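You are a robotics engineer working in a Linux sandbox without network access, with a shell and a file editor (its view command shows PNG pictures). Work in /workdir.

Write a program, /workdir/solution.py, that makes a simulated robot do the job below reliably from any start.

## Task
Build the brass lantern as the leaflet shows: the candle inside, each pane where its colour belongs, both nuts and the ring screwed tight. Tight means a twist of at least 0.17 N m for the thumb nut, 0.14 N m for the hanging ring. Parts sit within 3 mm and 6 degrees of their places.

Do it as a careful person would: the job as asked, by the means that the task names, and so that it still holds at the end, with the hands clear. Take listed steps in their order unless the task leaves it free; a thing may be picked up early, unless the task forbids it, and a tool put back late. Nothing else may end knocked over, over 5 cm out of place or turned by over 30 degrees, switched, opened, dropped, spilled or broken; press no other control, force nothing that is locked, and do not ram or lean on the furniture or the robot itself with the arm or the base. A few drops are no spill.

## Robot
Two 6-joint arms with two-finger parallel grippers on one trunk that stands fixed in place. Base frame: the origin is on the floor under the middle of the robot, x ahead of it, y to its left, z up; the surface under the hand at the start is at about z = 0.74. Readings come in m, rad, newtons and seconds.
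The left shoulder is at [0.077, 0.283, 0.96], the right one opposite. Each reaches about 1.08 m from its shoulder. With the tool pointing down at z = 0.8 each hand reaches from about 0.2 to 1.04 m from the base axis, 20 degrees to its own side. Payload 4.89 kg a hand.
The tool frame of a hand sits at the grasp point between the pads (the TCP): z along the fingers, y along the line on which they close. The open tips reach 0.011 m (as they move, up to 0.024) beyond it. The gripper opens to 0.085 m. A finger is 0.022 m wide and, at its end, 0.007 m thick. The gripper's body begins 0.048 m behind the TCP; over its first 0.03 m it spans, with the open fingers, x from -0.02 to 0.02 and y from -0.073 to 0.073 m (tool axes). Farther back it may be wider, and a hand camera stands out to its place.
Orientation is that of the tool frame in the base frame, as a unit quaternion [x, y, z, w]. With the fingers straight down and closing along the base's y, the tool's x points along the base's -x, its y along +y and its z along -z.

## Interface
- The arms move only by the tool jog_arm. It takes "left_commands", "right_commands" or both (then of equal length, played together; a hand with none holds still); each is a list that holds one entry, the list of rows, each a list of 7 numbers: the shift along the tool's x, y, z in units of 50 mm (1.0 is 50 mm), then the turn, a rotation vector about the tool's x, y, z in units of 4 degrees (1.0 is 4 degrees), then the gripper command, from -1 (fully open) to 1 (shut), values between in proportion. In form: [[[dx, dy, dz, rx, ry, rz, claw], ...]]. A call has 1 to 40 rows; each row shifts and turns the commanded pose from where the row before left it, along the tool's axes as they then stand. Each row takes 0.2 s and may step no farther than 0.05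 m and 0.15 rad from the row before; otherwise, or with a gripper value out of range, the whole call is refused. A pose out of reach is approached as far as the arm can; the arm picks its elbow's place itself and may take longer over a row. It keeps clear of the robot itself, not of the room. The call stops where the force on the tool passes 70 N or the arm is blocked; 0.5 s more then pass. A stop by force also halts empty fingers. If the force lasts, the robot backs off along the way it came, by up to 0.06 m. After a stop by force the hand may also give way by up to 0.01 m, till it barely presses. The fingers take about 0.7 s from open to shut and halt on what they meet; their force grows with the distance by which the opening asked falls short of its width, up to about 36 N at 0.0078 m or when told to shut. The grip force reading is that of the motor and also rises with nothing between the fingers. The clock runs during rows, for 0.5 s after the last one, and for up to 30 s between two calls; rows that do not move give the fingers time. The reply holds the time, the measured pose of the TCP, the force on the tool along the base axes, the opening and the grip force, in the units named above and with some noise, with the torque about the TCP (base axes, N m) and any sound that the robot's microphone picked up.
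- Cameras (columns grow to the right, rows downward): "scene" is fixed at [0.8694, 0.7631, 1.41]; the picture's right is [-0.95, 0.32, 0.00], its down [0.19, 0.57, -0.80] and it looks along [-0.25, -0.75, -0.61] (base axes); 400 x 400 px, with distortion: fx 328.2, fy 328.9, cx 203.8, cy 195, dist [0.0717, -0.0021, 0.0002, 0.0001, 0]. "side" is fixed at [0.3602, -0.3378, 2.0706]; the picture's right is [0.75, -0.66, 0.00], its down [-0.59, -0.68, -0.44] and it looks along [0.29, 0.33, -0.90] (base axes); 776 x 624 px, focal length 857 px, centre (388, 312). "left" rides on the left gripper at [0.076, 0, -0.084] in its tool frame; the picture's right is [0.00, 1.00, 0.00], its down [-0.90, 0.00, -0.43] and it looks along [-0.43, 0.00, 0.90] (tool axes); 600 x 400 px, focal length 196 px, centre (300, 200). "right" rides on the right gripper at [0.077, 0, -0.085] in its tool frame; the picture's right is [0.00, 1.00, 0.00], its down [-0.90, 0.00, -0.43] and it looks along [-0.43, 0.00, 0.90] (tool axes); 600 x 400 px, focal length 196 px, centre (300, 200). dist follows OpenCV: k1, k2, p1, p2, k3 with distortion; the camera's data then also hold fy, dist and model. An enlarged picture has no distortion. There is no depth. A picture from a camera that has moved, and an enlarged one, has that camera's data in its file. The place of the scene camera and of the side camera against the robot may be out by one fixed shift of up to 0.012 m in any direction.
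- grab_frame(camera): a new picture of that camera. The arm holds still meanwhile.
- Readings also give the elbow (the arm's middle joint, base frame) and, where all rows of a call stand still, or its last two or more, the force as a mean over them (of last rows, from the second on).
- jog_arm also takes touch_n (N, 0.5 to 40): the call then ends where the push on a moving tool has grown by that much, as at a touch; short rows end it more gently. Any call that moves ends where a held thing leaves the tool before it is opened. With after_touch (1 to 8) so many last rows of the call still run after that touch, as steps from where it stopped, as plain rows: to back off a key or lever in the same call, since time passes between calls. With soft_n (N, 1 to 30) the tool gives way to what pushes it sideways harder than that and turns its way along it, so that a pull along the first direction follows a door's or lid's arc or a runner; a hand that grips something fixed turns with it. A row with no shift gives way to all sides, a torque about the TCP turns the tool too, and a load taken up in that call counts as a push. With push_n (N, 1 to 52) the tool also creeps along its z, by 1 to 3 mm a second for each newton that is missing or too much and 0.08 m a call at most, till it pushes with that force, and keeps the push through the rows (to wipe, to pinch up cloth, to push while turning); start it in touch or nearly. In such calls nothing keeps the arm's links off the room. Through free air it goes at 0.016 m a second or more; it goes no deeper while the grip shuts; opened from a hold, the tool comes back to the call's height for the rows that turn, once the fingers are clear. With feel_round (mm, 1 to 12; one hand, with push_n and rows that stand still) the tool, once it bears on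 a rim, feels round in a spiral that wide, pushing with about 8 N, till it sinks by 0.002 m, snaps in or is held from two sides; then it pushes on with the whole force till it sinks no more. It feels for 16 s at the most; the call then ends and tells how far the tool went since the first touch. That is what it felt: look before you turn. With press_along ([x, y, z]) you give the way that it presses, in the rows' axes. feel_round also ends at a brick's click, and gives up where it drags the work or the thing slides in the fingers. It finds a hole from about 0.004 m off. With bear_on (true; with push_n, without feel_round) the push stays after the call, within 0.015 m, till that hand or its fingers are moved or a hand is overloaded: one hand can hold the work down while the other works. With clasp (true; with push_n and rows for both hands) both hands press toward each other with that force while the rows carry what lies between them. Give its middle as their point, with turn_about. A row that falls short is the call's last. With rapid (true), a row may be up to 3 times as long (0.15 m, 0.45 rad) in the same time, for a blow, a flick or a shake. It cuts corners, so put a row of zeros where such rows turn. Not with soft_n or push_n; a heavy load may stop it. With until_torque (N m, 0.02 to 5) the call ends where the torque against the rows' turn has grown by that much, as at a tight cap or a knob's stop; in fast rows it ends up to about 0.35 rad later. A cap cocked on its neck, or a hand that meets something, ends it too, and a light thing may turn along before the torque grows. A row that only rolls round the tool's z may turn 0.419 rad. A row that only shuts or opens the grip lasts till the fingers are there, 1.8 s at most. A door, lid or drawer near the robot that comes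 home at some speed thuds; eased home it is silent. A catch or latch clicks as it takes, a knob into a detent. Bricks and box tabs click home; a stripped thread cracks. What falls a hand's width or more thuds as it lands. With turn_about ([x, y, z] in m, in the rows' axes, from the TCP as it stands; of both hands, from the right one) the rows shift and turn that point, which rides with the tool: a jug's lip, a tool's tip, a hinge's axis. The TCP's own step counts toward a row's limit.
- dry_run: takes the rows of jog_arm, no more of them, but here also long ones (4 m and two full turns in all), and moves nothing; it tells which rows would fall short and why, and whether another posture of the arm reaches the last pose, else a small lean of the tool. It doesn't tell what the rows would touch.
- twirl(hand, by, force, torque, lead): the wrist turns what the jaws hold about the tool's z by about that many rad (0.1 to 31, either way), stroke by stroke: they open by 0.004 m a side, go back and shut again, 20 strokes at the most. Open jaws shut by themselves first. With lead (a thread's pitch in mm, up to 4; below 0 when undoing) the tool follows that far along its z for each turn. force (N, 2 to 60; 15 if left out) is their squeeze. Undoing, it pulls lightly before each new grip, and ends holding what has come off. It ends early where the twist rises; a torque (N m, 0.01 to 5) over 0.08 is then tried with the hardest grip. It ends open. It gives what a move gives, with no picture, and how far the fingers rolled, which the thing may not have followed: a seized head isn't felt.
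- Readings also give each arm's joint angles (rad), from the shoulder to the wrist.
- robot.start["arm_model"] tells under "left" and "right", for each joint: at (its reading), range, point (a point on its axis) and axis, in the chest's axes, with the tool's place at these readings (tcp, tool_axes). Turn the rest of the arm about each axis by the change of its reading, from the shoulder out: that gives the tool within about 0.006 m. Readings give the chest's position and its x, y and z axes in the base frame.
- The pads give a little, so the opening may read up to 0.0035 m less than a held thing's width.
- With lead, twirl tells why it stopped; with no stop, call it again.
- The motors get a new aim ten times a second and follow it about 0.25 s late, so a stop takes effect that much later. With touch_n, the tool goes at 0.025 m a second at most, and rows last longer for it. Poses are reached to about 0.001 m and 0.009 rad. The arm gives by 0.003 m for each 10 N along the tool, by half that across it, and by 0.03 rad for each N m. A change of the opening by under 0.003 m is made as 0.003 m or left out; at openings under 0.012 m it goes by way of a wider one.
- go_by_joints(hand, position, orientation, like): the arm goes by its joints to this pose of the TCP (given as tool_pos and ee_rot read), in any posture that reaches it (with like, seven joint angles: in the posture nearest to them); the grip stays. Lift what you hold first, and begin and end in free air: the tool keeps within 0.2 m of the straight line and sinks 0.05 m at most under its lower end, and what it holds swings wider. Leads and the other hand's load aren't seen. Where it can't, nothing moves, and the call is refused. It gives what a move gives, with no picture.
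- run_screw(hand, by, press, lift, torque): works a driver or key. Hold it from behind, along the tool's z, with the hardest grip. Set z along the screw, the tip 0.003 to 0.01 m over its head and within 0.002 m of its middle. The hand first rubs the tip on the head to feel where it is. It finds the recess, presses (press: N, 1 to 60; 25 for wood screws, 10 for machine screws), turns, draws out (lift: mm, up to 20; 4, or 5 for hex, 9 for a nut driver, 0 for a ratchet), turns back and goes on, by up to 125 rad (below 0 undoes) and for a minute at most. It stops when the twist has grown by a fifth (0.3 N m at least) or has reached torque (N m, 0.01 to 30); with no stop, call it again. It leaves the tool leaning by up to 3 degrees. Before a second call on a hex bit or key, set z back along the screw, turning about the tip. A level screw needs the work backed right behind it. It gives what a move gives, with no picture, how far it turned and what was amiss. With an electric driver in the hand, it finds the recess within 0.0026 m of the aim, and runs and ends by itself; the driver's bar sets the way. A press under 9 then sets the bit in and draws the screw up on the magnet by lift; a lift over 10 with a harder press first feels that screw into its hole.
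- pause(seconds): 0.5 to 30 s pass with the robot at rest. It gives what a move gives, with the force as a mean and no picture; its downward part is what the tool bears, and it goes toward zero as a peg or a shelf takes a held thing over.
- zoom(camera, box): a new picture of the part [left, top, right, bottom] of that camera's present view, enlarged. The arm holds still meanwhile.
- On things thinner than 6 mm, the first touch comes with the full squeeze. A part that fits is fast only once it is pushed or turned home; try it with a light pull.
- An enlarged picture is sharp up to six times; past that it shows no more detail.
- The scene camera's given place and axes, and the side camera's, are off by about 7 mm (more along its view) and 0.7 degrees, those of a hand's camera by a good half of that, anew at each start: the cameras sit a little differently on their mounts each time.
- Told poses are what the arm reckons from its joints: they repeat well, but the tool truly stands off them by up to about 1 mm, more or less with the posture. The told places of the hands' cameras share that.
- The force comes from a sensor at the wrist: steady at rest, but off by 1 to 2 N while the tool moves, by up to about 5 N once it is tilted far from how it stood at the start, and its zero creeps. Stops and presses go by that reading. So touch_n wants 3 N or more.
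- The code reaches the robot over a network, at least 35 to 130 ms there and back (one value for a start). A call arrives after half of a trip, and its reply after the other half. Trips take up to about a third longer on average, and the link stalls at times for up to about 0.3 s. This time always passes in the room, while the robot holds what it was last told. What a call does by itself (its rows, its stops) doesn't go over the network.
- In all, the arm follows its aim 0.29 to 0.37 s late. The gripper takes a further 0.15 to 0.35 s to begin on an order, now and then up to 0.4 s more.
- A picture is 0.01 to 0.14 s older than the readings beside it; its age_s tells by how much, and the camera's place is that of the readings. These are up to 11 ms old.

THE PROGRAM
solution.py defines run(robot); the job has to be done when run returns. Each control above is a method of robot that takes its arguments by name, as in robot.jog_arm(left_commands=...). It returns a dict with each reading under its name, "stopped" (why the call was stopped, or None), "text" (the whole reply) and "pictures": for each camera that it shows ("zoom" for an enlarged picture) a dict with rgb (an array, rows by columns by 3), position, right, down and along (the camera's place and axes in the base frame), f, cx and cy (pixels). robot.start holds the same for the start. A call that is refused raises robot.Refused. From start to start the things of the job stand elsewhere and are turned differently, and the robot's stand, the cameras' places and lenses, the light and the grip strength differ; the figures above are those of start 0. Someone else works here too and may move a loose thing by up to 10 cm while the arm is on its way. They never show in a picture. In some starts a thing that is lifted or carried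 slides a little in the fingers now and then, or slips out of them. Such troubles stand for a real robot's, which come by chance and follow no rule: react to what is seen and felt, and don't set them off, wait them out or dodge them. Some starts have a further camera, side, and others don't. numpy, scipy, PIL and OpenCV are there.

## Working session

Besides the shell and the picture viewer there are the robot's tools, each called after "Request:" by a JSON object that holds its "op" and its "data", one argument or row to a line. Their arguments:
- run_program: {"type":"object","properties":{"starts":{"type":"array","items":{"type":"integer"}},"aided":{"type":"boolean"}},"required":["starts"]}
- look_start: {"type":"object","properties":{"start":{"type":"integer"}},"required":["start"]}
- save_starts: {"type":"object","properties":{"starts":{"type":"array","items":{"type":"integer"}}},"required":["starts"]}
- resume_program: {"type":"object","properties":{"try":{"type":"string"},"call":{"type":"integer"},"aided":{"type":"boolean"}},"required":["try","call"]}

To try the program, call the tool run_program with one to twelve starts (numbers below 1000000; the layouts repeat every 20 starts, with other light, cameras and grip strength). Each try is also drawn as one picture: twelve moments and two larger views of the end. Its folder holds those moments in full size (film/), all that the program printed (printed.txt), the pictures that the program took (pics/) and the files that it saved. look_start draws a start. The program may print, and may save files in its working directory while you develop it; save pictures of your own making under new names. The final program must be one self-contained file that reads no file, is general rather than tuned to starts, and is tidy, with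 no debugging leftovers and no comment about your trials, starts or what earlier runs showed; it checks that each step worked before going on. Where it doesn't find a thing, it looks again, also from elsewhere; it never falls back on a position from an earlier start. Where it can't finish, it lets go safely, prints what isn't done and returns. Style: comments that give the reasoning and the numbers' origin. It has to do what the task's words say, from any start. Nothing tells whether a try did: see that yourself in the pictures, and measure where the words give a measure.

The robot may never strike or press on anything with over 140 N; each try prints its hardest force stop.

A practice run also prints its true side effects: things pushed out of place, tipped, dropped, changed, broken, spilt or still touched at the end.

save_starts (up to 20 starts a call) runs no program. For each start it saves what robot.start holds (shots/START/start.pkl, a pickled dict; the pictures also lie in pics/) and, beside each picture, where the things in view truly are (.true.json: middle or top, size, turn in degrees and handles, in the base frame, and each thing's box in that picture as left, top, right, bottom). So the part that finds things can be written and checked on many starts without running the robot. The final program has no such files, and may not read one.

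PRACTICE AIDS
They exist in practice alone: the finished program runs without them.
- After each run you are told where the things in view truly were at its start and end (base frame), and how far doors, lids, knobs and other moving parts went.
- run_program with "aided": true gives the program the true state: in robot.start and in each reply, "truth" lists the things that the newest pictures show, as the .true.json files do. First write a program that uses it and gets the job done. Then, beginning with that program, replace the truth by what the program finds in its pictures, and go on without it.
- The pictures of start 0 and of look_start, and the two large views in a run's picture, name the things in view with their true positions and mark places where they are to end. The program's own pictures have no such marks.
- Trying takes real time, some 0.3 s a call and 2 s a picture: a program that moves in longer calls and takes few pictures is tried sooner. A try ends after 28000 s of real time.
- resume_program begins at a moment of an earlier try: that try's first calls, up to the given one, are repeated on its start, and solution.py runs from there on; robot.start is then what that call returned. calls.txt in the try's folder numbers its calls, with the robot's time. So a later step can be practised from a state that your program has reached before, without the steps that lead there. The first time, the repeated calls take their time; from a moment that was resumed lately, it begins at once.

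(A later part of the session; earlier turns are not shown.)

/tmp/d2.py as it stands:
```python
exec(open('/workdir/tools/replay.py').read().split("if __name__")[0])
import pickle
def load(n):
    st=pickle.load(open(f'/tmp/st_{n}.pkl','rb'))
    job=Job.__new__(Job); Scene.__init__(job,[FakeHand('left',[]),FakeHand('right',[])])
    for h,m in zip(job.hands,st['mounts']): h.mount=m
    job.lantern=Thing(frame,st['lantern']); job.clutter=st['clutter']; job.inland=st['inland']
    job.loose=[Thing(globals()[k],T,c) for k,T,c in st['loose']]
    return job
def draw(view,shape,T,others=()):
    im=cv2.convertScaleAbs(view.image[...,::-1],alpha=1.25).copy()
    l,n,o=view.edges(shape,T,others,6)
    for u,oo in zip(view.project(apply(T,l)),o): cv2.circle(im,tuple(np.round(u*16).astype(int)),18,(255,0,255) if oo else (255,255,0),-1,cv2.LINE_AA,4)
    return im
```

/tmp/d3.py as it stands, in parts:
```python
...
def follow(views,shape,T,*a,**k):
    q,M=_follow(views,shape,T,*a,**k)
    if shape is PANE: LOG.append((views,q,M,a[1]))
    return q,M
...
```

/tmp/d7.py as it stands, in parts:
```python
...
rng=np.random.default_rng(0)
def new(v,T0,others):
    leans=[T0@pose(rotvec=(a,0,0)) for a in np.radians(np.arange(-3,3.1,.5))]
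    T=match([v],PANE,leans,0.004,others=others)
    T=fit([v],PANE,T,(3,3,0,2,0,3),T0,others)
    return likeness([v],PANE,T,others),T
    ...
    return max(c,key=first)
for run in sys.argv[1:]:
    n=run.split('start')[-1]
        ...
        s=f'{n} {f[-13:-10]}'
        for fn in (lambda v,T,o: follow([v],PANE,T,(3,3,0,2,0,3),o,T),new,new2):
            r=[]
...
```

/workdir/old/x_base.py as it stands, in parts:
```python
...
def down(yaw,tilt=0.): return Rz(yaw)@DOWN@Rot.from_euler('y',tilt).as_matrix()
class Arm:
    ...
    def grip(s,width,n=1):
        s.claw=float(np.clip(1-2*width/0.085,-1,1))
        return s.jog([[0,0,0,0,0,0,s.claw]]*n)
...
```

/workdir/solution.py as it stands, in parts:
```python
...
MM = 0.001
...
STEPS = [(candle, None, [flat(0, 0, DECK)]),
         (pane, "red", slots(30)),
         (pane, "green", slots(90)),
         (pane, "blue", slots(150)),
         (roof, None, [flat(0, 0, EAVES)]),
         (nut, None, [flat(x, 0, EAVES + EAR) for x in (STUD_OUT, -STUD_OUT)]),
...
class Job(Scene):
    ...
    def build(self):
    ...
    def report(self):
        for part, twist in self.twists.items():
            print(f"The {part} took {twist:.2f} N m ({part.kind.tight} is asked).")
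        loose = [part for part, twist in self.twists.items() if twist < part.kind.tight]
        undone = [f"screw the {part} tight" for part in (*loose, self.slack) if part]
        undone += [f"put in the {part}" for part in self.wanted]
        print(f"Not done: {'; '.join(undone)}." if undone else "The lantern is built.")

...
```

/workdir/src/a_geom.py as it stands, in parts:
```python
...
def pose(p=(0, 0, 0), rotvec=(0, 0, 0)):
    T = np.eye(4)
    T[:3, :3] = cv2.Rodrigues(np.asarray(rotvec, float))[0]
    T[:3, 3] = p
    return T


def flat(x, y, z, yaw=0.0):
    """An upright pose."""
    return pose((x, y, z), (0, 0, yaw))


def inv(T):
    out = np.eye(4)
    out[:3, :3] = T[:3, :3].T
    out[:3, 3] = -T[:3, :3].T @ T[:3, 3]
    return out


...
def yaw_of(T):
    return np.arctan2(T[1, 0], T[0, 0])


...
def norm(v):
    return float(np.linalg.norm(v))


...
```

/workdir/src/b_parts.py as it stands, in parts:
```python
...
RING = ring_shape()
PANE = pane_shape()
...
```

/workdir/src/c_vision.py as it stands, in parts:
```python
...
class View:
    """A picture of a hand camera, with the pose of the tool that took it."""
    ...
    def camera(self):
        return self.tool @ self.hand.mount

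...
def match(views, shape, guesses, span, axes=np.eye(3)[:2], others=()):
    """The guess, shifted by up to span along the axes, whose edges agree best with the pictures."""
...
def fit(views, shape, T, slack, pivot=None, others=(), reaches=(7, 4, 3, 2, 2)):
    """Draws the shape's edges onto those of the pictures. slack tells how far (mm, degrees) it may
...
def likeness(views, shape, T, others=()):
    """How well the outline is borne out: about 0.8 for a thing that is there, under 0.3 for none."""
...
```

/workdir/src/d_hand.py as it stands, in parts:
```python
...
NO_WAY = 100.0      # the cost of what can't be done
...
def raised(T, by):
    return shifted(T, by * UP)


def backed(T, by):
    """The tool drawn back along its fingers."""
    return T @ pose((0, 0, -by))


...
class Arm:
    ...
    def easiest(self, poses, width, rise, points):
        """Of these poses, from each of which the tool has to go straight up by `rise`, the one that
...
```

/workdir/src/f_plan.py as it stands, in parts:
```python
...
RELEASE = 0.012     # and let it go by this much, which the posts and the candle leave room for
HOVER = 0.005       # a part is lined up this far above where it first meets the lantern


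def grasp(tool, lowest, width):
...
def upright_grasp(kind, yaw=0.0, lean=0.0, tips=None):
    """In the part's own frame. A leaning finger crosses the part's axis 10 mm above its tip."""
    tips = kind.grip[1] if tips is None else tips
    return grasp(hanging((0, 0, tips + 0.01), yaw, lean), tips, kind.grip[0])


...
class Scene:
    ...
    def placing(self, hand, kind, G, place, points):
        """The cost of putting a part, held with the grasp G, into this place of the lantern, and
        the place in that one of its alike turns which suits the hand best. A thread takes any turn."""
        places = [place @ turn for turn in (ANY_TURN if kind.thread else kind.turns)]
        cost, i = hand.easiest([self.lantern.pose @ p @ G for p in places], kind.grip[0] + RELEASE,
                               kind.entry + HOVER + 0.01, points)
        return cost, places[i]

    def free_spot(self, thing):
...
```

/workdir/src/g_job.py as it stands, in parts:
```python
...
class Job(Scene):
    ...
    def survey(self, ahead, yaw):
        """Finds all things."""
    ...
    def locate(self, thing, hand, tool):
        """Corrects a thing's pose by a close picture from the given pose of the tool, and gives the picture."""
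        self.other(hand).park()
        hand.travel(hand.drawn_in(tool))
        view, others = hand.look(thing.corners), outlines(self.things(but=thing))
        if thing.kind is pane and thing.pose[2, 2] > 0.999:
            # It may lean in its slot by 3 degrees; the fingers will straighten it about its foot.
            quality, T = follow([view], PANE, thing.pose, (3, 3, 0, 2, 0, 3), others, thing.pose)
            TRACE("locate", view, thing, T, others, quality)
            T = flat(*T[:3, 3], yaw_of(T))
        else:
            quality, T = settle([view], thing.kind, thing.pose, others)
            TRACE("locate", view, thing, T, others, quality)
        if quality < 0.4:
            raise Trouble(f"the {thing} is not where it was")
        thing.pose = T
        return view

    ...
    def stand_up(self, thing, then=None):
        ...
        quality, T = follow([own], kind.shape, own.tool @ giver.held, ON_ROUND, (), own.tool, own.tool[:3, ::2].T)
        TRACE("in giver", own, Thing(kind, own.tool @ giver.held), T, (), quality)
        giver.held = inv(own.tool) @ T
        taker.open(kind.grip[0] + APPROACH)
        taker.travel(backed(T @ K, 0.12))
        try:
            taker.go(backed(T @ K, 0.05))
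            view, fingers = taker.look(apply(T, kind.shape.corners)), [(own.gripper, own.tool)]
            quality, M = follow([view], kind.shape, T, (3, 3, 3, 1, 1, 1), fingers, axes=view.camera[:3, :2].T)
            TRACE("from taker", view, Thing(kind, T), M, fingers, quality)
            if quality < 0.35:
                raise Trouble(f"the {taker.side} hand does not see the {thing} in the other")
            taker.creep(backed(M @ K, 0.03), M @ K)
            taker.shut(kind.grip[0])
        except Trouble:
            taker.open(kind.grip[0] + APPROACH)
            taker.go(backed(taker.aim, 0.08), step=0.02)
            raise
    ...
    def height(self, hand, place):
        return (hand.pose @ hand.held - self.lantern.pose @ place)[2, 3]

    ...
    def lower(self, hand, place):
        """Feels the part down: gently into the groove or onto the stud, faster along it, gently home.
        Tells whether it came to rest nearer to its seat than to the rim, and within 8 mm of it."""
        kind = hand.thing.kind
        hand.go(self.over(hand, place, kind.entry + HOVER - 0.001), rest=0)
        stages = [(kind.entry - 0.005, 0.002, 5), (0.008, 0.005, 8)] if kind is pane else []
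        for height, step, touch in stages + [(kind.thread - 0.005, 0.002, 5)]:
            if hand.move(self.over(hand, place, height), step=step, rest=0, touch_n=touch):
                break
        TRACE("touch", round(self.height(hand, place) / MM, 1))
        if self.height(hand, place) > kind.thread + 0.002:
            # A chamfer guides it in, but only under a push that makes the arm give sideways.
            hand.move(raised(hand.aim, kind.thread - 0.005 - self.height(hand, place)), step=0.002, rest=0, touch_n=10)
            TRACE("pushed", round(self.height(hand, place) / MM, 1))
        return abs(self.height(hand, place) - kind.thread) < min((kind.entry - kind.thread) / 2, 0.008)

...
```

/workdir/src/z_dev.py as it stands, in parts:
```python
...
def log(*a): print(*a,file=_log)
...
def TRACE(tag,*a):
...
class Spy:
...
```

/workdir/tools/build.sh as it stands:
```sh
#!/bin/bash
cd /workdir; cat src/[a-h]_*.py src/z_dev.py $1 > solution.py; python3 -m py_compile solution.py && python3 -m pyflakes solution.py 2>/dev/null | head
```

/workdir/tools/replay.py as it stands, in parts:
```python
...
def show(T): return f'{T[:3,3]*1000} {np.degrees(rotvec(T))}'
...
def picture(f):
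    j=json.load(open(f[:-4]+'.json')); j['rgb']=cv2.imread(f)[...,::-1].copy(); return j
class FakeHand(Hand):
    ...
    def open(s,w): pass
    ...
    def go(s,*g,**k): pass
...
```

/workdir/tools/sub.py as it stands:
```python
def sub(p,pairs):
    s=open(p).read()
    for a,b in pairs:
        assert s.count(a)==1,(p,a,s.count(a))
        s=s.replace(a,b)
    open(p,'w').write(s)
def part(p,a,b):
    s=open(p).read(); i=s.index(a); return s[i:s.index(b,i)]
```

```bash
cd /workdir && export OMP_NUM_THREADS=1 && sleep 120; ls /tmp/st_*.pkl | wc -l; (python /tmp/d7.py runs/029_* runs/027_start[1-4]* > /tmp/a7.log 2>&1 & python /tmp/d7.py runs/028_* runs/027_start[5-9]* > /tmp/b7.log 2>&1; wait); cat /tmp/a7.log /tmp/b7.log > /tmp/c7.log; wc -l /tmp/c7.log; python - <<'E'
import numpy as np,re
rows=[l for l in open('/tmp/c7.log') if '|' in l]
A=np.array([[[float(x) for x in p.split()[1::2]] for p in l.split('|')[1:]] for l in rows])
np.set_printoptions(precision=2,suppress=True,linewidth=150)
for k in range(3):
    print(k,'q',np.percentile(A[:,k,0],[0,2,10,50]),'|x|',np.percentile(abs(A[:,k,1]),[50,90,98,100]),'|y|',np.percentile(abs(A[:,k,2]),[50,90,98,100]),'yaw',np.percentile(abs(A[:,k,4]),[50,90,98,100]))
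for l,a in zip(rows,A):
    if a[:,0].min()<.6 or abs(a[:,1]).max()>3.5: print(l,end='')
E
```

```text
35
210 /tmp/c7.log
0 q [0.46 0.77 0.82 0.89] |x| [ 0.5   2.6   5.28 11.  ] |y| [0.6 1.8 2.8 5.2] yaw [0.4 1.1 1.8 6. ]
1 q [0.5  0.77 0.82 0.9 ] |x| [0.5  2.3  4.85 7.4 ] |y| [0.7  1.91 3.53 5.2 ] yaw [0.4 1.  1.3 1.5]
2 q [0.56 0.82 0.85 0.91] |x| [0.6  1.5  3.91 5.4 ] |y| [0.9  2.01 3.28 5.2 ] yaw [0.4  1.   1.48 2.3 ]
622203 112 | q 0.80 x   4.0 y   1.3 lean  0.4 yaw  0.7 | q 0.90 x  -1.3 y   0.3 lean -0.0 yaw  0.2 | q 0.90 x  -1.3 y   0.3 lean -0.0 yaw  0.2
622203 208 | q 0.83 x   3.7 y   1.1 lean  0.1 yaw  0.8 | q 0.86 x  -2.3 y   1.7 lean  0.4 yaw  0.3 | q 0.92 x  -1.0 y   1.8 lean  0.5 yaw  0.5
644408 107 | q 0.47 x   8.5 y  -1.2 lean -0.7 yaw  3.2 | q 0.50 x  -2.4 y  -3.6 lean -1.6 yaw -1.4 | q 0.56 x   1.4 y   1.6 lean  1.1 yaw -1.3
655512 211 | q 0.73 x  -2.9 y   1.6 lean  0.7 yaw -0.3 | q 0.79 x   0.6 y   1.6 lean  0.7 yaw -0.3 | q 0.82 x  -5.0 y  -1.2 lean -0.8 yaw -0.8
677718 182 | q 0.83 x -11.0 y   1.8 lean  1.2 yaw  0.1 | q 0.78 x  -7.4 y   1.0 lean -1.5 yaw  0.1 | q 0.86 x   1.4 y   1.0 lean -1.5 yaw  0.0
688819 079 | q 0.84 x  -0.6 y  -0.6 lean  0.4 yaw  0.7 | q 0.79 x   4.1 y  -1.2 lean  0.4 yaw  0.7 | q 0.86 x  -0.9 y  -1.9 lean -0.3 yaw  0.7
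688819 174 | q 0.46 x   1.1 y  -2.2 lean  0.9 yaw  6.0 | q 0.82 x  -2.3 y   0.3 lean  0.9 yaw  0.1 | q 0.91 x   1.1 y  -1.2 lean -0.0 yaw -0.2
722209 132 | q 0.90 x   0.4 y  -0.6 lean -0.1 yaw -0.4 | q 0.85 x  -5.5 y  -0.6 lean  0.3 yaw -0.4 | q 0.91 x   0.5 y   0.8 lean  0.6 yaw -0.3
433327 111 | q 0.89 x  -0.4 y  -0.9 lean -0.1 yaw  0.3 | q 0.80 x   3.8 y  -0.9 lean  0.5 yaw  0.4 | q 0.89 x  -0.5 y  -1.0 lean -0.2 yaw  0.4
455515 107 | q 0.83 x  -3.7 y   5.2 lean  1.2 yaw -0.3 | q 0.79 x  -3.6 y   5.2 lean  1.2 yaw -0.3 | q 0.84 x  -3.5 y   5.2 lean  1.2 yaw -0.3
455515 133 | q 0.86 x  -5.2 y   0.5 lean  0.4 yaw -1.0 | q 0.92 x  -0.6 y  -0.2 lean  0.1 yaw -0.1 | q 0.91 x  -0.6 y  -0.2 lean  0.1 yaw -0.1
455515 190 | q 0.86 x  -0.4 y  -0.5 lean -0.0 yaw -0.1 | q 0.78 x  -6.8 y  -0.5 lean  0.0 yaw -0.8 | q 0.86 x  -0.5 y  -0.5 lean -0.0 yaw -0.1
477705 196 | q 0.95 x   0.7 y  -0.6 lean  0.1 yaw -0.3 | q 0.92 x   4.6 y  -0.7 lean  0.1 yaw -0.3 | q 0.95 x   0.9 y  -0.8 lean  0.1 yaw -0.5
488806 113 | q 0.83 x   4.7 y   1.0 lean  0.0 yaw  0.8 | q 0.89 x  -0.5 y   0.8 lean  0.0 yaw -0.0 | q 0.89 x  -0.5 y   0.8 lean  0.0 yaw -0.0
488806 140 | q 0.88 x  -3.9 y   0.4 lean -0.2 yaw  0.3 | q 0.88 x  -3.9 y   0.4 lean -0.2 yaw  0.3 | q 0.89 x  -3.5 y   0.5 lean -0.2 yaw  0.3
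488806 190 | q 0.81 x   5.5 y   1.6 lean  0.4 yaw  1.3 | q 0.93 x  -0.2 y   0.9 lean  0.1 yaw  0.1 | q 0.93 x  -0.3 y   0.9 lean  0.1 yaw  0.1
533314 107 | q 0.78 x   7.7 y  -2.1 lean  1.2 yaw  0.2 | q 0.83 x   4.9 y  -2.0 lean  0.2 yaw  0.1 | q 0.83 x   4.9 y  -2.0 lean  0.2 yaw  0.1
66612 205 | q 0.90 x   0.4 y  -0.6 lean  0.0 yaw -0.5 | q 0.90 x   0.4 y  -0.6 lean  0.0 yaw -0.5 | q 0.91 x   5.4 y   1.1 lean  1.0 yaw  0.2
77708 078 | q 0.84 x  -4.2 y   1.6 lean  0.3 yaw -0.8 | q 0.84 x   0.3 y   0.9 lean  0.1 yaw -0.0 | q 0.84 x  -4.2 y   1.0 lean  0.1 yaw -0.8
88803 275 | q 0.77 x  -5.3 y   0.3 lean  0.3 yaw -0.4 | q 0.75 x  -4.9 y   0.3 lean  0.3 yaw -0.4 | q 0.84 x  -2.1 y  -1.8 lean -0.9 yaw -0.6
99915 110 | q 0.84 x  -4.0 y   2.9 lean -0.2 yaw  0.5 | q 0.83 x  -0.7 y   4.1 lean  0.4 yaw  0.3 | q 0.83 x  -4.0 y   2.9 lean -0.3 yaw  0.6
```

```bash
cd /workdir && export OMP_NUM_THREADS=1 && python - <<'E'
s=open('/tmp/d7.py').read()
a=s.index('def new(');b=s.index('for run in')
s=s[:a]+'''def mk(sx):
  def new(v,T0,others):
    leans=[T0@pose(rotvec=(a,0,0)) for a in np.radians(np.arange(-3,3.1,.5))]
    T=match([v],PANE,leans,0.005,T0[:3,1:2].T,others)
    T=fit([v],PANE,T,(sx,3,0,2,0,2),T0,others)
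    return likeness([v],PANE,T,others),T
  return new
'''+s[b:]
s=s.replace("(lambda v,T,o: follow([v],PANE,T,(3,3,0,2,0,3),o,T),new,new2)","(mk(.3),mk(1))")
open('/tmp/d8.py','w').write(s)
E
(python /tmp/d8.py runs/029_* runs/027_start[1-4]* > /tmp/a7.log 2>&1 & python /tmp/d8.py runs/028_* runs/027_start[5-9]* > /tmp/b7.log 2>&1; wait); cat /tmp/a7.log /tmp/b7.log > /tmp/c8.log; wc -l /tmp/c8.log; python - <<'E'
import numpy as np,re
rows=[l for l in open('/tmp/c8.log') if '|' in l]
A=np.array([[[float(x) for x in p.split()[1::2]] for p in l.split('|')[1:]] for l in rows])
np.set_printoptions(precision=2,suppress=True,linewidth=150)
for k in range(2):
    print(k,'q',np.percentile(A[:,k,0],[0,2,10,50]),'|x|',np.percentile(abs(A[:,k,1]),[50,90,98,100]),'|y|',np.percentile(abs(A[:,k,2]),[50,90,98,100]),'yaw',np.percentile(abs(A[:,k,4]),[50,90,98,100]))
for l,a in zip(rows,A):
    if a[:,0].min()<.65 or abs(a[:,1]).max()>3 or abs(a[:,2]).max()>3: print(l,end='')
E
```

```text
210 /tmp/c8.log
0 q [0.49 0.76 0.81 0.88] |x| [0.7 1.2 1.7 2.2] |y| [0.7  1.9  3.18 5.2 ] yaw [0.4  1.   1.38 1.8 ]
1 q [0.51 0.76 0.8  0.89] |x| [0.7  1.41 2.08 2.7 ] |y| [0.7  1.81 3.18 5.2 ] yaw [0.4  1.   1.38 1.7 ]
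644408 107 | q 0.49 x  -0.5 y  -2.3 lean -1.1 yaw  0.9 | q 0.51 x  -0.9 y  -2.0 lean -0.7 yaw -1.4
688819 205 | q 0.83 x   0.9 y  -3.2 lean -0.9 yaw  0.7 | q 0.83 x  -0.8 y  -3.2 lean -0.9 yaw  0.7
722209 106 | q 0.87 x  -0.7 y  -3.7 lean -0.4 yaw  0.1 | q 0.89 x  -0.6 y  -3.7 lean -0.4 yaw  0.1
455515 107 | q 0.81 x  -0.6 y   5.2 lean  1.2 yaw -0.3 | q 0.79 x  -0.6 y   5.2 lean  1.2 yaw -0.3
466622 106 | q 0.84 x  -0.2 y   3.1 lean  1.2 yaw -0.4 | q 0.79 x  -0.9 y   3.1 lean  1.2 yaw -0.4
499909 107 | q 0.84 x   0.5 y  -3.9 lean -0.1 yaw  0.6 | q 0.85 x  -1.3 y  -3.9 lean -0.1 yaw  0.5
99915 110 | q 0.80 x  -0.7 y   4.1 lean  0.4 yaw  0.3 | q 0.79 x   0.5 y   4.1 lean  0.4 yaw  0.3
```

```bash
cd /workdir && export OMP_NUM_THREADS=1 && python - <<'E'
exec(open('tools/sub.py').read())
sub('src/g_job.py',[
("""            # It may lean in its slot by 3 degrees; the fingers will straighten it about its foot.
            quality, T = follow([view], PANE, thing.pose, (3, 3, 0, 2, 0, 3), others, thing.pose)
            T = flat(*T[:3, 3], yaw_of(T))
""","""            # It may lean in its slot by 3 degrees; the fingers will straighten it about its foot. Seen
            # edge on, it shows little of its place along the slot, so that is kept from the survey.
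            leans = [thing.pose @ pose(rotvec=(a, 0, 0)) for a in np.radians(np.linspace(-3, 3, 13))]
            T = match([view], PANE, leans, 0.005, [thing.pose[:3, 1]], others)
            T = fit([view], PANE, T, (0.5, 3, 0, 2, 0, 2), thing.pose, others)
            quality, T = likeness([view], PANE, T, others), flat(*T[:3, 3], yaw_of(T))
"""),
("""            quality, M = follow([view], kind.shape, T, (3, 3, 3, 1, 1, 1), fingers, axes=view.camera[:3, :2].T)
""","""            across = view.camera[:3, :2].T
            if kind is ring:
                # The round boss may have rolled between the pads, and the hoop with it.
                rolled = [T @ flat(0, 0, 0, a) for a in np.radians(np.arange(-20, 21, 2))]
                T = match([view], RING, rolled, 0.006, across, fingers)
            quality, M = follow([view], kind.shape, T, (3, 3, 3, 1, 1, 1), fingers, axes=across)
"""),
("""        if self.height(hand, place) > kind.thread + 0.002:
""","""        if kind is pane and 0.008 < self.height(hand, place) < SLIDE:
            # A finger off the pane's middle has met a post. Once let go, the pane slides down its grooves.
            hand.go(raised(hand.aim, 0.002))
            return True
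        if self.height(hand, place) > kind.thread + 0.002:
"""),
])
sub('src/f_plan.py',[
("""HOVER = 0.005       # a part is lined up this far above where it first meets the lantern
""","""HOVER = 0.005       # a part is lined up this far above where it first meets the lantern
SLIDE = 0.045       # this far over its seat a pane has more than half its length in the grooves
"""),
("""        cost, i = hand.easiest([self.lantern.pose @ p @ G for p in places], kind.grip[0] + RELEASE,
                               kind.entry + HOVER + 0.01, points)
        return cost, places[i]
""","""        # As a last resort, which costs as much as a gap of 3 mm, a pane is let go before it is down.
        for short, extra in [(0, 0)] + [(SLIDE, 8)] * (kind is pane):
            cost, i = hand.easiest([raised(self.lantern.pose @ p @ G, short) for p in places],
                                   kind.grip[0] + RELEASE, kind.entry + HOVER + 0.01 - short, points)
            if cost < NO_WAY:
                break
        return cost + extra, places[i]
"""),
])
E
grep -n "def locate" -A22 src/g_job.py; grep -n "NO_WAY" src/*.py | head -30
cat > /tmp/d9.py <<'E'
exec(open('/tmp/d2.py').read())
import os
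for run in sys.argv[1:]:
    n=run.split('start')[-1]
    if not os.path.exists(f'/tmp/st_{n}.pkl'): continue
    job=load(n); fs=sorted(glob.glob(run+'/pics/*_zoom.json'))
    for f,g in zip(fs,fs[1:]):
        a,b=[np.array(json.load(open(x))['position']) for x in (f,g)]
        if min(a[2],b[2])<1.06 or norm(a[:2]-[.5,0])>.2 or norm(b[:2]-[.5,0])>.2 or int(f[-13:-10])<380 or int(g[-13:-10])-int(f[-13:-10])<3: continue
        G,T_=(job.hands if a[1]>b[1] else job.hands[::-1])
        G.width=.0245; T_.width=.0233
        own=View(picture(f[:-5]+'.png'),G); view=View(picture(g[:-5]+'.png'),T_); fingers=[(own.gripper,own.tool)]
        T=backed(view.tool,-.05)@inv(upright_grasp(ring,0,tips=.024)); ax=view.camera[:3,:2].T
        q0,M0=follow([view],RING,T,(3,3,3,1,1,1),fingers,axes=ax)
        T1=match([view],RING,[T@flat(0,0,0,a) for a in np.radians(np.arange(-20,21,2))],.006,ax,fingers)
        q1,M1=follow([view],RING,T1,(3,3,3,1,1,1),fingers,axes=ax)
        np.set_printoptions(precision=1)
        print(n,g[-13:-10],'%.2f %.2f'%(q0,q1),show(inv(T)@M0),show(inv(T)@M1),flush=True)
E
(python /tmp/d9.py runs/029_* runs/027_start[1-4]* > /tmp/a9.log 2>&1 & python /tmp/d9.py runs/028_* runs/027_start[5-9]* > /tmp/b9.log 2>&1; wait); cat /tmp/a9.log /tmp/b9.log | tr -s ' '
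```

```text
157:    def locate(self, thing, hand, tool):
158-        """Corrects a thing's pose by a close picture from the given pose of the tool, and gives the picture."""
159-        self.other(hand).park()
160-        hand.travel(hand.drawn_in(tool))
161-        view, others = hand.look(thing.corners), outlines(self.things(but=thing))
162-        if thing.kind is pane and thing.pose[2, 2] > 0.999:
163-            # It may lean in its slot by 3 degrees; the fingers will straighten it about its foot.
164-            quality, T = follow([view], PANE, thing.pose, (3, 3, 0, 2, 0, 3), others, thing.pose)
165-            TRACE("locate", view, thing, T, others, quality)
166-            T = flat(*T[:3, 3], yaw_of(T))
167-        else:
168-            quality, T = settle([view], thing.kind, thing.pose, others)
169-            TRACE("locate", view, thing, T, others, quality)
170-        if quality < 0.4:
171-            raise Trouble(f"the {thing} is not where it was")
172-        thing.pose = T
173-        return view
174-
175-    # ---- taking a part
176-
177-    def fetch(self, parts, places):
178-        """Takes one of these alike parts with a hand that can put it in, and moves its place to the head
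179-        of the list. Where that can't be done yet, it stands the part up or moves it to a better spot."""
src/d_hand.py:10:NO_WAY = 100.0      # the cost of what can't be done
src/d_hand.py:35:    return max(0.03 / gap - 2, 0) if gap > 0.002 else NO_WAY
src/d_hand.py:67:            return NO_WAY
src/d_hand.py:106:        best = (NO_WAY, 0)
src/f_plan.py:110:        best, points = (NO_WAY, None, None, None), self.obstacles(but=thing)
src/f_plan.py:156:            if hand.strain(T) < NO_WAY and hand.clearance(T, FULL_OPEN, points) > 0.03:
src/f_plan.py:172:            good = [hand.strain(T @ G) < NO_WAY and hand.clearance(T @ G, kind.clear, points) > 0.002 for T in starts]
src/g_job.py:302:                if cost < NO_WAY:
611000 509 0.89 0.92 [-1.1 0.7 1.5] [-0.4 -0.2 -0.7] [-1.2 0.7 1.5] [-0.4 -0.2 -0.6]
611000 604 0.00 0.00 [0. 0. 0.] [0. 0. 0.] [-5.4 -6. -2.6] [ 0. -0. -20.]
622203 403 0.00 -0.00 [0. 0. 0.] [0. 0. 0.] [-5.4 -6. -2.6] [ -0. 0. -20.]
622203 481 0.29 0.90 [-1.2 1.5 0.2] [2.9 0.3 0.1] [ 1.2 1.5 -4.3] [-0.6 -0.9 -0.2]
633304 435 0.00 0.00 [0. 0. 0.] [0. 0. 0.] [-1. -5.9 -1.4] [ 0.1 -0.2 -20. ]
633304 516 0.89 0.88 [ 0.6 -0.9 -0.6] [-0.6 -0.1 -0.3] [ 0.6 -0.9 -0.6] [-0.6 -0. -0.3]
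655512 528 0.90 0.90 [ 0.5 -0.8 -0.9] [ 0.6 -0.7 -1.1] [ 0.5 -0.8 -0.9] [ 0.6 -0.6 -1.2]
666616 488 0.89 0.89 [0.1 2.3 0.7] [ 0. -0. -0.7] [0.1 2.3 0.8] [ 0. -0. -0.7]
666616 521 0.00 0.00 [0. 0. 0.] [0. 0. 0.] [-5.4 -6. -2.6] [ 0. -0. -20.]
688819 484 0.89 0.90 [ 2.1 -1.3 -0.8] [-0.2 -0.1 0.4] [ 2. -1.3 -0.8] [-0.2 -0.2 0.4]
688819 570 0.55 0.64 [4.9 0.6 2.7] [ 0.6 -0.2 0.3] [ 4.8 -0.1 2.8] [ 0.3 0. -1.8]
699907 494 0.92 0.93 [-1.8 0.5 -1. ] [-1.1 -0.3 3.9] [-1.8 0.5 -1. ] [-1.1 -0.4 3.9]
699907 586 0.65 0.64 [6.4 0.5 3.8] [0. 0.1 0.7] [6.4 0.5 3.7] [0.1 0.2 1.2]
711113 476 0.90 0.91 [ 0.9 0.2 -0.2] [-0.6 -0.4 0.3] [ 0.9 0.2 -0.1] [-0.6 -0.5 0.5]
711113 556 0.70 0.54 [ 5.6 -0.1 3.1] [0.1 0. 0.1] [5.7 0.5 2.5] [ 0.1 -0.1 2. ]
722209 471 0.00 0.00 [0. 0. 0.] [0. 0. 0.] [-5.4 -6. -2.6] [ -0. 0. -20.]
722209 550 0.85 0.85 [ 1.1 0.1 -0.7] [-0.8 -0.8 4.2] [ 1.1 0.1 -0.7] [-0.8 -0.8 4.4]
722209 599 0.88 0.88 [ 0.5 0.1 -0.8] [-1.4 0.3 4.3] [ 0.4 0.1 -0.6] [-1.3 0.1 4.5]
722209 648 0.89 0.88 [ 0.9 -0.6 -0.3] [-1.6 -0.3 5.2] [ 1. -0.7 -0.5] [-1.6 -0.2 5.4]
722209 696 0.52 0.83 [-0.2 3.9 -2.9] [ 1.4 -0.3 -1.1] [ 0.7 3.9 -4.7] [ 0.4 -0.4 -9.4]
733317 404 0.26 0.33 [0.1 0.8 0.1] [ 0. -0. 0.] [ 0.1 5.6 -0.1] [ 0. -0.1 2. ]
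733317 489 0.92 0.89 [-1.2 -1.3 -2.2] [-0.3 -0.1 0.4] [-1.2 -1.3 -2.1] [-0.3 -0.2 0.4]
11013 557 0.89 0.90 [ 0.1 0.9 -0.8] [-0.1 -0.2 -1. ] [ 0.2 0.9 -0.9] [-0.1 -0.2 -1.1]
11013 638 0.67 0.51 [5.8 0.3 2.9] [ 0.3 -0. 0.1] [4.1 0.6 2.5] [ 0.1 -0. 1.9]
123404 463 0.90 0.89 [ 1.2 1.4 -1.5] [ 0. -0.5 0.1] [ 1.2 1.4 -1.6] [ 0. -0.4 0.1]
22217 388 -0.02 0.23 [-0.1 -0.8 0. ] [-0. 0.1 0. ] [-8.5 4.1 -3.6] [-0. 0.1 4. ]
22217 469 0.91 0.91 [ 0.3 0.4 -0.2] [-0.4 -0.4 -0. ] [ 0.2 0.4 -0.2] [-0.4 -0.4 0.1]
234500 471 0.89 0.90 [-0.8 1.9 0. ] [-0.1 0. 1.8] [-0.7 1.9 0.1] [-0.1 -0.1 1.8]
234500 561 0.00 0.00 [0. 0. 0.] [0. 0. 0.] [-5.4 -6. -2.6] [ 0. -0. -20.]
33307 469 0.82 0.81 [ 1.6 -1.1 -0.9] [-0.1 -0.2 -0.2] [ 1.5 -1.1 -0.8] [-0.1 -0.2 -0.2]
33307 555 0.63 0.63 [ 4.9 -0.7 4.7] [-0.1 0.2 0.4] [ 4.9 -0.7 4.4] [-0.1 0.1 0.3]
345601 432 0.14 0.27 [0.4 0.9 0.2] [ 0.1 -0. 0. ] [ 4.2 -6.8 2.2] [-0.1 0.1 -0. ]
345601 519 0.86 0.83 [-2.9 3. 1.8] [ 0.7 0.3 -2.4] [-3. 2.9 1.8] [ 0.7 0.4 -2.5]
345601 547 0.00 0.00 [0. 0. 0.] [0. 0. 0.] [-5.4 -6. -2.5] [ -0. -0. -20.]
345601 552 0.21 0.37 [-1.4 0.8 -0.4] [0.2 0. 0. ] [ 5.6 -0.1 2.6] [ 0. -0.2 -20. ]
345601 599 0.40 0.59 [2.4 0.3 1.8] [0.5 0.1 0.1] [ 6.3 -0.1 2.2] [ 0.1 -0.2 -2. ]
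44418 506 0.89 0.88 [-0.8 1.2 1.6] [-0.1 -0.1 0.3] [-0.8 1.2 1.7] [-0.1 -0.1 0.4]
44418 534 0.00 0.00 [0. 0. 0.] [0. 0. 0.] [-5.4 -6. -2.5] [ 0. 0. -20.]
411033 479 0.88 0.87 [ 1.2 0.3 -1.9] [-0.1 -0.9 -0.2] [ 1.2 0.4 -1.8] [-0.1 -0.9 -0.2]
411033 565 0.73 0.71 [ 5.2 -0.1 3.7] [-0.2 -0. -0. ] [ 5.7 -0. 2.7] [-0.1 0. 0. ]
422237 393 -0.00 0.03 [0.1 0. 0.1] [0. 0.1 0. ] [ 5.8 -4.8 2.8] [-0. -0. 20.]
422237 472 0.87 0.87 [ 1.5 -0.3 -0.7] [-0.1 -0.6 1. ] [ 1.5 -0.3 -0.7] [-0.1 -0.5 1.1]
433327 527 0.90 0.90 [-0.8 0.3 0.2] [ 0. -0.2 -0.9] [-0.8 0.3 0.2] [ 0. -0.2 -0.9]
433327 606 0.39 0.50 [-1.4 1.4 0.5] [ 0.4 -0. 0.2] [ 0.2 0.3 -0.3] [ 0.1 -0.3 -3.9]
444401 406 0.13 0.27 [0.8 0. 1. ] [ 0. 0.1 -0. ] [ 1.4 -2.1 0.7] [-0. -0.2 -2. ]
444401 485 0.91 0.90 [ 1.1 -0.5 -0.6] [-0.3 -1. 0.3] [ 1.1 -0.5 -0.6] [-0.3 0.1 0.3]
444401 513 0.00 0.00 [0. 0. 0.] [0. 0. 0.] [-5.4 -6. -2.6] [ 0. 0. -20.]
444401 518 0.15 0.35 [0.4 0.5 0.4] [0.2 0. 0.1] [ 6.6 -0.1 2.3] [ -0.2 -0.1 -20.1]
444401 566 0.42 0.50 [1.8 0.1 1.7] [0. 0.1 0.3] [5. 0.1 2.9] [ 0. -0.1 0.3]
455515 429 0.00 0.00 [0. 0. 0.] [0. 0. 0.] [-5.4 -6. -2.6] [ 0. -0. -20.]
455515 509 0.36 0.87 [-1.4 2. -0.6] [ 1.8 0.2 -0.4] [-0.8 1.8 -1.9] [-1.1 -0.5 -4.2]
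466622 462 0.91 0.91 [0.9 1. 0.7] [-0.2 -0.9 0.5] [1. 1. 0.7] [-0.2 0.3 0.5]
466622 575 0.54 0.62 [ 2.2 -1.2 1. ] [-0.3 -0.2 -0.1] [ 3.8 -1.5 1.7] [ 0.2 -0.1 -3.9]
466622 579 0.00 0.37 [0. 0. 0.] [0. 0. 0.] [-15.9 -16.5 -7.3] [ -0. 0.1 -20. ]
477705 502 0.87 0.87 [ 0.5 -1.1 -0.8] [ 0.3 -0.3 -0.3] [ 0.5 -1.1 -0.9] [ 0.3 -0.2 -0.3]
477705 532 0.00 0.00 [0. 0. 0.] [0. 0. 0.] [-5.4 -6. -2.6] [ -0. 0. -20.]
477705 537 0.39 0.52 [2.9 0.5 0.6] [ 0.5 -0.1 0.1] [2.7 1.1 2.6] [0.1 0.2 6. ]
488806 392 0.00 0.00 [0. 0. 0.] [0. 0. 0.] [-5.4 -6. -2.6] [ -0. 0. -20.]
488806 470 0.89 0.89 [ 1.4 -0.1 -2.3] [ 0. -0.2 -0.1] [ 1.4 -0.1 -2.3] [ 0. -0.2 -0.1]
488806 556 0.67 0.69 [0.9 0.1 3.7] [0.3 0.3 0.9] [0.4 0.1 5.2] [0.2 0.4 0.8]
499909 406 0.33 0.00 [ -8. -10.3 -3.9] [-0. -0. 0.] [-5.4 -6. -2.5] [ -0. -0. -20.]
499909 481 0.85 0.84 [ 1.1 -0.1 -0.7] [-0. -0.7 -0.3] [ 1.2 -0. -0.8] [-0. -0.7 -0.3]
511110 466 0.90 0.90 [-0.3 1.4 0.1] [0.5 0.3 0.2] [-0.3 1.4 0.1] [0.5 0.3 0.2]
511110 494 0.00 0.00 [0. 0. 0.] [0. 0. 0.] [-5.4 -6. -2.5] [ 0. -0. -20.]
522211 472 0.83 0.83 [ 0.7 -0.9 0.2] [ 0.1 -0.2 0.8] [ 0.7 -0.9 0.1] [ 0.1 -0.1 0.9]
533314 476 0.90 0.91 [-0.3 1.2 -0.2] [-0.3 0.1 0.3] [-0.3 1.2 -0.2] [-0.3 0.1 0.3]
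533314 556 0.53 0.63 [ 2.1 -0.1 2.8] [ 0.2 -0.1 0.5] [ 3. -0.1 3.7] [ 0.1 -0.2 0.5]
533314 560 0.00 0.00 [0. 0. 0.] [0. 0. 0.] [-5.4 -6. -2.6] [ -0. 0. -20.]
55519 474 0.92 0.89 [ 1.8 -1. 1.8] [-0.8 -1.4 -0.3] [ 1.7 -1. 2.1] [-0.8 -0.5 -0.3]
55519 588 0.61 0.62 [5. 1. 3.5] [0.1 0. 0.3] [4.9 1. 2.6] [ 0.1 -0. 0.1]
66612 515 0.93 0.93 [ 0.4 -0.7 -1.4] [-0.2 -0.2 -0.2] [ 0.4 -0.7 -1.4] [-0.2 -0.2 -0.2]
77708 489 0.53 0.87 [-2.5 -4.8 0.3] [-0.4 -0. 0.9] [-1.8 -3.9 -3.6] [ 1.2 -1. 0.9]
77708 576 0.47 0.54 [2. 0.3 2.2] [0.2 0. 1.1] [3.3 0.2 3.5] [-0.1 -0.3 1.6]
88803 530 0.47 0.54 [-2.7 5. -2.1] [-0.3 0.1 -0.1] [-3.7 5.1 -1.7] [-0.2 0.1 -0.3]
88803 576 0.94 0.92 [-0.2 -0.3 -0.1] [-0.2 -0.3 -4.9] [-0.2 -0.3 -0.2] [-0.2 -0.3 -5. ]
99915 394 0.00 0.00 [0. 0. 0.] [0. 0. 0.] [-5.4 -6. -2.6] [ -0. -0. -20.]
99915 505 0.88 0.88 [-1.9 0.1 1. ] [0. 0.2 0.2] [-1.9 0.1 1. ] [0. 0.2 0. ]
Traceback (most recent call last):
  File "<stdin>", line 2, in <module>
  File "<string>", line 4, in sub
AssertionError: ('src/g_job.py', '            # It may lean in its slot by 3 degrees; the fingers will straighten it about its foot.\n            quality, T = follow([view], PANE, thing.pose, (3, 3, 0, 2, 0, 3), others, thing.pose)\n            T = flat(*T[:3, 3], yaw_of(T))\n', 0)
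```

```bash
cd /workdir && export OMP_NUM_THREADS=1 && python - <<'E'
exec(open('tools/sub.py').read())
sub('src/g_job.py',[
("""            # It may lean in its slot by 3 degrees; the fingers will straighten it about its foot.
            quality, T = follow([view], PANE, thing.pose, (3, 3, 0, 2, 0, 3), others, thing.pose)
""","""            # It may lean in its slot by 3 degrees; the fingers will straighten it about its foot. Seen
            # edge on, it shows little of its place along the slot, so that is kept from the survey.
            leans = [thing.pose @ pose(rotvec=(a, 0, 0)) for a in np.radians(np.linspace(-3, 3, 13))]
            T = match([view], PANE, leans, 0.005, [thing.pose[:3, 1]], others)
            T = fit([view], PANE, T, (0.5, 3, 0, 2, 0, 2), thing.pose, others)
            quality = likeness([view], PANE, T, others)
"""),
("""            quality, M = follow([view], kind.shape, T, (3, 3, 3, 1, 1, 1), fingers, axes=view.camera[:3, :2].T)
""","""            across = view.camera[:3, :2].T
            if kind is ring:
                # The round boss may have rolled between the pads, and the hoop with it.
                rolled = [T @ flat(0, 0, 0, a) for a in np.radians(np.arange(-20, 21, 2))]
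                T = match([view], RING, rolled, 0.006, across, fingers)
            quality, M = follow([view], kind.shape, T, (3, 3, 3, 1, 1, 1), fingers, axes=across)
"""),
("""        if self.height(hand, place) > kind.thread + 0.002:
""","""        if kind is pane and 0.008 < self.height(hand, place) < SLIDE:
            # A finger off the pane's middle has met a post. Once let go, the pane slides down its grooves.
            TRACE("slide", self.height(hand, place))
            hand.go(raised(hand.aim, 0.002))
            return True
        if self.height(hand, place) > kind.thread + 0.002:
"""),
("""        Tells whether it came to rest nearer to its seat than to the rim, and within 8 mm of it.""",
 """        Tells whether it may be let go: as a rule, nearer to its seat than to the rim, and within 8 mm of it."""),
])
sub('src/f_plan.py',[
("""HOVER = 0.005       # a part is lined up this far above where it first meets the lantern
""","""HOVER = 0.005       # a part is lined up this far above where it first meets the lantern
SLIDE = 0.045       # this far over its seat a pane has more than half its length in the grooves
"""),
("""        cost, i = hand.easiest([self.lantern.pose @ p @ G for p in places], kind.grip[0] + RELEASE,
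                               kind.entry + HOVER + 0.01, points)
        return cost, places[i]
""","""        # As a last resort, which costs as much as a gap of 3 mm, a pane is let go before it is down.
        for short, extra in [(0, 0)] + [(SLIDE, 8)] * (kind is pane):
            cost, i = hand.easiest([raised(self.lantern.pose @ p @ G, short) for p in places],
                                   kind.grip[0] + RELEASE, kind.entry + HOVER + 0.01 - short, points)
            if cost < NO_WAY:
                break
        return cost + extra, places[i]
"""),
])
E
sed -n 80,120p src/z_dev.py; sed -n 100,165p src/e_survey.py
```

```text
        """Looks for the wanted kinds (a list, with repeats) and adds what it finds to the known things.
        Cross-sections tell where to look; the edges there tell what it is and how it rests."""
        wanted = list(wanted)
        options = [(kind, rest, *self.guesses(kind, rest, heights))
                   for kind in dict.fromkeys(wanted) for rest, heights in kind.rests]
        searched = (self.inland > 0.015) & ~self.thicker_than(widest)
        spots = np.max([scores for _, _, scores, _ in options], axis=0, initial=0) * searched
        for _ in range(len(wanted) + 4):
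            if not wanted or spots.max() < 0.3:
                break
            away = np.linalg.norm(PLAN - PLAN[np.unravel_index(spots.argmax(), spots.shape)], axis=2)
            results = []
            for kind, rest, scores, yaws in options:
                cell = np.unravel_index((scores * (away < 0.015)).argmax(), away.shape)
                if kind in wanted and scores[cell] > 0.5 * spots.max():
                    guess = flat(*PLAN[cell], TABLE, yaws[cell]) @ rest
                    results.append((*settle(self.views, kind, guess, outlines(known)), kind))
            quality, T, kind = max(results, key=first, default=(0, None, None))
            TRACE('spot', round(spots.max(), 2), PLAN[np.unravel_index(spots.argmax(), spots.shape)], [(k.name, round(T[2, 2]), round(float(q), 2)) for q, T, k in results])
            spots[away < min(kind.shape.radius for kind in wanted) + 0.01] = 0
            if quality > 0.45:
                known.append(Thing(kind, T))
                wanted.remove(kind)
                self.hide(known[-1])
                spots[np.linalg.norm(PLAN - known[-1].middle[:2], axis=2) < kind.shape.radius] = 0

    def find_panes(self, known, least):
        """Adds the panes of at least this likeness that stand in the racks, whose three slots are 75 mm apart."""
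        for T in [t.pose @ flat(x, 0, RACK_FLOOR) for t in known if t.kind is rack for x in (-0.075, 0, 0.075)]:
            others = outlines(known)
            leaning = fit(self.views, PANE, T, (1, 1, 0, 3, 1, 0), T, others, (3, 2, 2))
            count, colour = self.colour(T, others)
            TRACE('pane', round(float(likeness(self.views, PANE, leaning, others)), 2), colour, round(count))
            if likeness(self.views, PANE, leaning, others) > least and count > 1:
                known.append(Thing(pane, T, colour))
                self.hide(known[-1])

    def find_fallen(self, colour, known):
        """Adds a pane that has fallen and may rest any way round. It is looked for at the places
        where the pictures agree most on its colour, with table behind them."""
        test, others, heights = GLASS[colour], outlines(known), np.arange(0.002, 0.12, 0.012)
        votes = np.array([cv2.blur(self.share(h, test, 3), (7, 7)) * (self.inland > 0.03 + 2 * h) for h in heights])
        # Bare table speaks against the glass. Other colours hardly do: they may hide it or shine through.
        masks = [np.select([test(red, blue), bare(red, blue)], [1, -1], -0.2).astype("f4") * shown
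                 for red, blue, shown in (np.moveaxis(layer, -1, 0) for layer in self.layers)]
        results = []
        for _ in range(5):
            level, *cell = np.unravel_index(votes.argmax(), votes.shape)
            spot = PLAN[tuple(cell)]
            T = cover(self.views, masks, (*spot, TABLE + heights[level]))
            T = fit(self.views, PANE, T, (2, 2, 2, 4, 4, 4), others=others, reaches=(3, 2, 2, 2))
            # Glass shows its colour at some 30 points or more; a greenish shadow does at a third of that.
            count, shown = self.colour(T, others)
            results.append((likeness(self.views, PANE, T, others) * (shown == colour) * min(count / 30, 1), T))
            TRACE('fallen', colour, round(votes.max(), 2), spot, round(heights[level], 3), round(float(likeness(self.views, PANE, T, others)), 2), self.colour(T, others))
            votes[:, np.linalg.norm(PLAN - spot, axis=2) < 0.03] = 0
        quality, T = max(results, key=first)
        if quality > 0.55:
            # A pixel covers 2 mm here, too much for taking a pane off the table: it is laid onto it.
            heights = apply(T, PANE.corners)[:, 2] - TABLE
            T = raised(T, max(-heights.min(), 0))
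            if heights.max() < 0.011:
                T = flat(*apply(T, PANE.middle)[:2], TABLE, yaw_of(T)) @ lying(54, 2)
            known.append(Thing(pane, T if T[2, 2] > 0 else T @ END_OVER_END, colour))
            self.hide(known[-1])
```

```bash
cd /workdir && cat > /tmp/extra_off.py <<'E'

_locate=Job.locate; _k=[0]
def _loc(self,thing,hand,tool):
    v=_locate(self,thing,hand,tool)
    if thing.kind is pane and thing.upright:
        _k[0]+=1; d=[13,-13,-12,11,15,-10][_k[0]%6]
        thing.pose=thing.pose@pose((d*MM,0,0)); log('FORCED',d)
    return v
Job.locate=_loc
del STEPS[4:]
def run(robot):
    robot=Spy(robot); job=Job(robot)
    try: job.build()
    except Trouble as t: print('gave up',t)
    job.report()
E
tools/build.sh /tmp/extra_off.py; tail -30 src/z_dev.py | head -20; grep -n "^def run" solution.py
```

```text
View.__init__=_vi
LIMIT=[1000,1900]
class Spy:
    def __init__(s,robot): s.r=robot; s.start=robot.start; s.Refused=robot.Refused; s.truth=robot.start.get('truth'); s.n=0; s.t0=time.time()
    def __getattr__(s,name):
        def call(**kw):
            r=getattr(s.r,name)(**kw); s.n+=1; s.last=r
            if s.n>LIMIT[0] or (r.get('time') or 0)>LIMIT[1]: log('GUARD'); raise RuntimeError('guard')
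            if r.get('truth') is not None: s.truth=r['truth']
            if name not in('zoom','grab_frame'):
                side='left' if 'left_commands' in kw or kw.get('hand')=='left' else 'right'
                opt={k:v for k,v in kw.items() if not k.endswith('_commands')}
                rows=len(kw[side+'_commands'][0]) if side+'_commands' in kw else ''
                if name=='pause': log(f"    [{s.n}] pause L F={np.array(r['left_contact_force'])} Tz={r['left_torque'][2]}  R F={np.array(r['right_contact_force'])} Tz={r['right_torque'][2]}")
                elif side+'_tool_pos' in r:
                    log(f"    [{s.n}] {name} {side[0]} {rows} {opt or ''} t={r.get('time')} p={np.array(r[side+'_tool_pos'])*1000} F={np.array(r[side+'_contact_force'])} T={np.array(r[side+'_torque'])} w={r[side+'_gripper_width']*1000:.1f} q7={r[side+'_joint angles'][-1]}"+(f" STOP {r['stopped'][:110]}" if r['stopped'] else ''))
                for l in r['text'].split('\n'):
                    if l and not l.startswith(('time:','left_','right_','chest','left joints allow','right joints allow','truth')) and l!=r['stopped'] and 'stopped in row' not in l: log('       >>',l[:400])
            return r
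        return call
1760:def run(robot):
1845:def run(robot):
```

Request:
{"op": "run_program", "data": {
  "starts": [644408,677718]
}}

```text
start 644408: the program ran to its end; ended at 451 s after 228 calls; force stops 0; side effects: none; picture: runs/030_start644408/film.png
truly, at the start (base frame, m): lantern frame middle [0.747, 0.015, 0.814], turned 23.0 degrees; green pane middle [0.92, 0.345, 0.802], turned -111.0 degrees; red pane middle [0.894, 0.275, 0.802], turned -111.0 degrees; blue pane middle [0.867, 0.204, 0.802], turned -111.0 degrees; red pane middle [0.914, -0.071, 0.802], turned -83.0 degrees; blue pane middle [0.923, -0.145, 0.802], turned -83.0 degrees; green pane middle [0.933, -0.22, 0.802], turned -83.0 degrees; pillar candle middle [0.79, 0.15, 0.776], turned 98.0 degrees; lantern roof middle [0.738, -0.245, 0.781], turned -68.0 degrees; thumb nut middle [0.682, 0.222, 0.755], turned -119.0 degrees; thumb nut middle [0.616, 0.23, 0.755], turned 145.0 degrees; hanging ring middle [0.894, 0.005, 0.748], turned -1.0 degrees; pane rack middle [0.894, 0.275, 0.753], turned -111.0 degrees
truly, at the end (base frame, m): lantern frame middle [0.747, 0.015, 0.814], turned 23.0 degrees; green pane middle [0.728, 0.062, 0.818], turned -157.0 degrees; red pane middle [0.777, 0.056, 0.818], turned 143.0 degrees; blue pane middle [0.697, 0.022, 0.818], turned 83.0 degrees; red pane middle [0.717, -0.025, 0.818], turned -37.0 degrees; blue pane middle [0.797, 0.009, 0.818], turned -97.0 degrees; green pane middle [0.767, -0.031, 0.818], turned 23.0 degrees; pillar candle middle [0.747, 0.015, 0.8], turned 45.0 degrees; lantern roof middle [0.738, -0.245, 0.781], turned -68.0 degrees; thumb nut middle [0.682, 0.222, 0.755], turned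 -119.0 degrees; thumb nut middle [0.616, 0.23, 0.755], turned 145.0 degrees; hanging ring middle [0.894, 0.005, 0.748], turned -1.0 degrees
The lantern is built.

start 677718: the program ran to its end; ended at 532 s after 287 calls; force stops 0; side effects: lantern blue1 is still touched; picture: runs/030_start677718/film.png
truly, at the start (base frame, m): lantern frame middle [0.798, 0.045, 0.814], turned 178.0 degrees; green pane middle [0.829, 0.338, 0.802], turned -80.0 degrees; red pane middle [0.842, 0.264, 0.802], turned -80.0 degrees; blue pane middle [0.855, 0.191, 0.802], turned -80.0 degrees; red pane middle [0.824, -0.15, 0.802], turned -88.0 degrees; blue pane middle [0.828, -0.225, 0.802], turned -88.0 degrees; green pane middle [0.831, -0.3, 0.802], turned -88.0 degrees; pillar candle middle [0.722, 0.275, 0.776], turned -7.0 degrees; lantern roof middle [0.635, -0.216, 0.781], turned 41.0 degrees; thumb nut middle [0.696, 0.221, 0.755], turned 54.0 degrees; thumb nut middle [0.583, 0.432, 0.755], turned -8.0 degrees; hanging ring middle [0.642, -0.016, 0.748], turned 125.0 degrees; pane rack middle [0.842, 0.264, 0.753], turned -80.0 degrees; pane rack middle [0.828, -0.225, 0.753], turned -88.0 degrees
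truly, at the end (base frame, m): lantern frame middle [0.798, 0.045, 0.814], turned 178.0 degrees; green pane middle [0.8, 0.094, 0.818], turned -2.0 degrees; red pane middle [0.843, 0.068, 0.818], turned -62.0 degrees; blue pane middle [0.756, 0.071, 0.818], turned 58.0 degrees; red pane middle [0.754, 0.022, 0.818], turned 118.0 degrees; blue pane middle [0.433, -0.52, 1.004], turned -180.0 degrees; green pane middle [0.797, -0.006, 0.818], turned -3.0 degrees; pillar candle middle [0.799, 0.044, 0.8], turned -10.0 degrees; lantern roof middle [0.635, -0.216, 0.781], turned 41.0 degrees; thumb nut middle [0.696, 0.221, 0.755], turned 54.0 degrees; thumb nut middle [0.583, 0.432, 0.755], turned -8.0 degrees; hanging ring middle [0.642, -0.016, 0.748], turned 125.0 degrees
Looking again, because the right hand was stopped: out of reach.
Looking again, because the blue pane can't be brought to its place.
Looking again, because the blue pane can't be brought to its place.
Looking again, because the blue pane can't be brought to its place.
Looking again, because the blue pane can't be brought to its place.
gave up the blue pane can't be brought to its place
Not done: put in the blue pane.
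```

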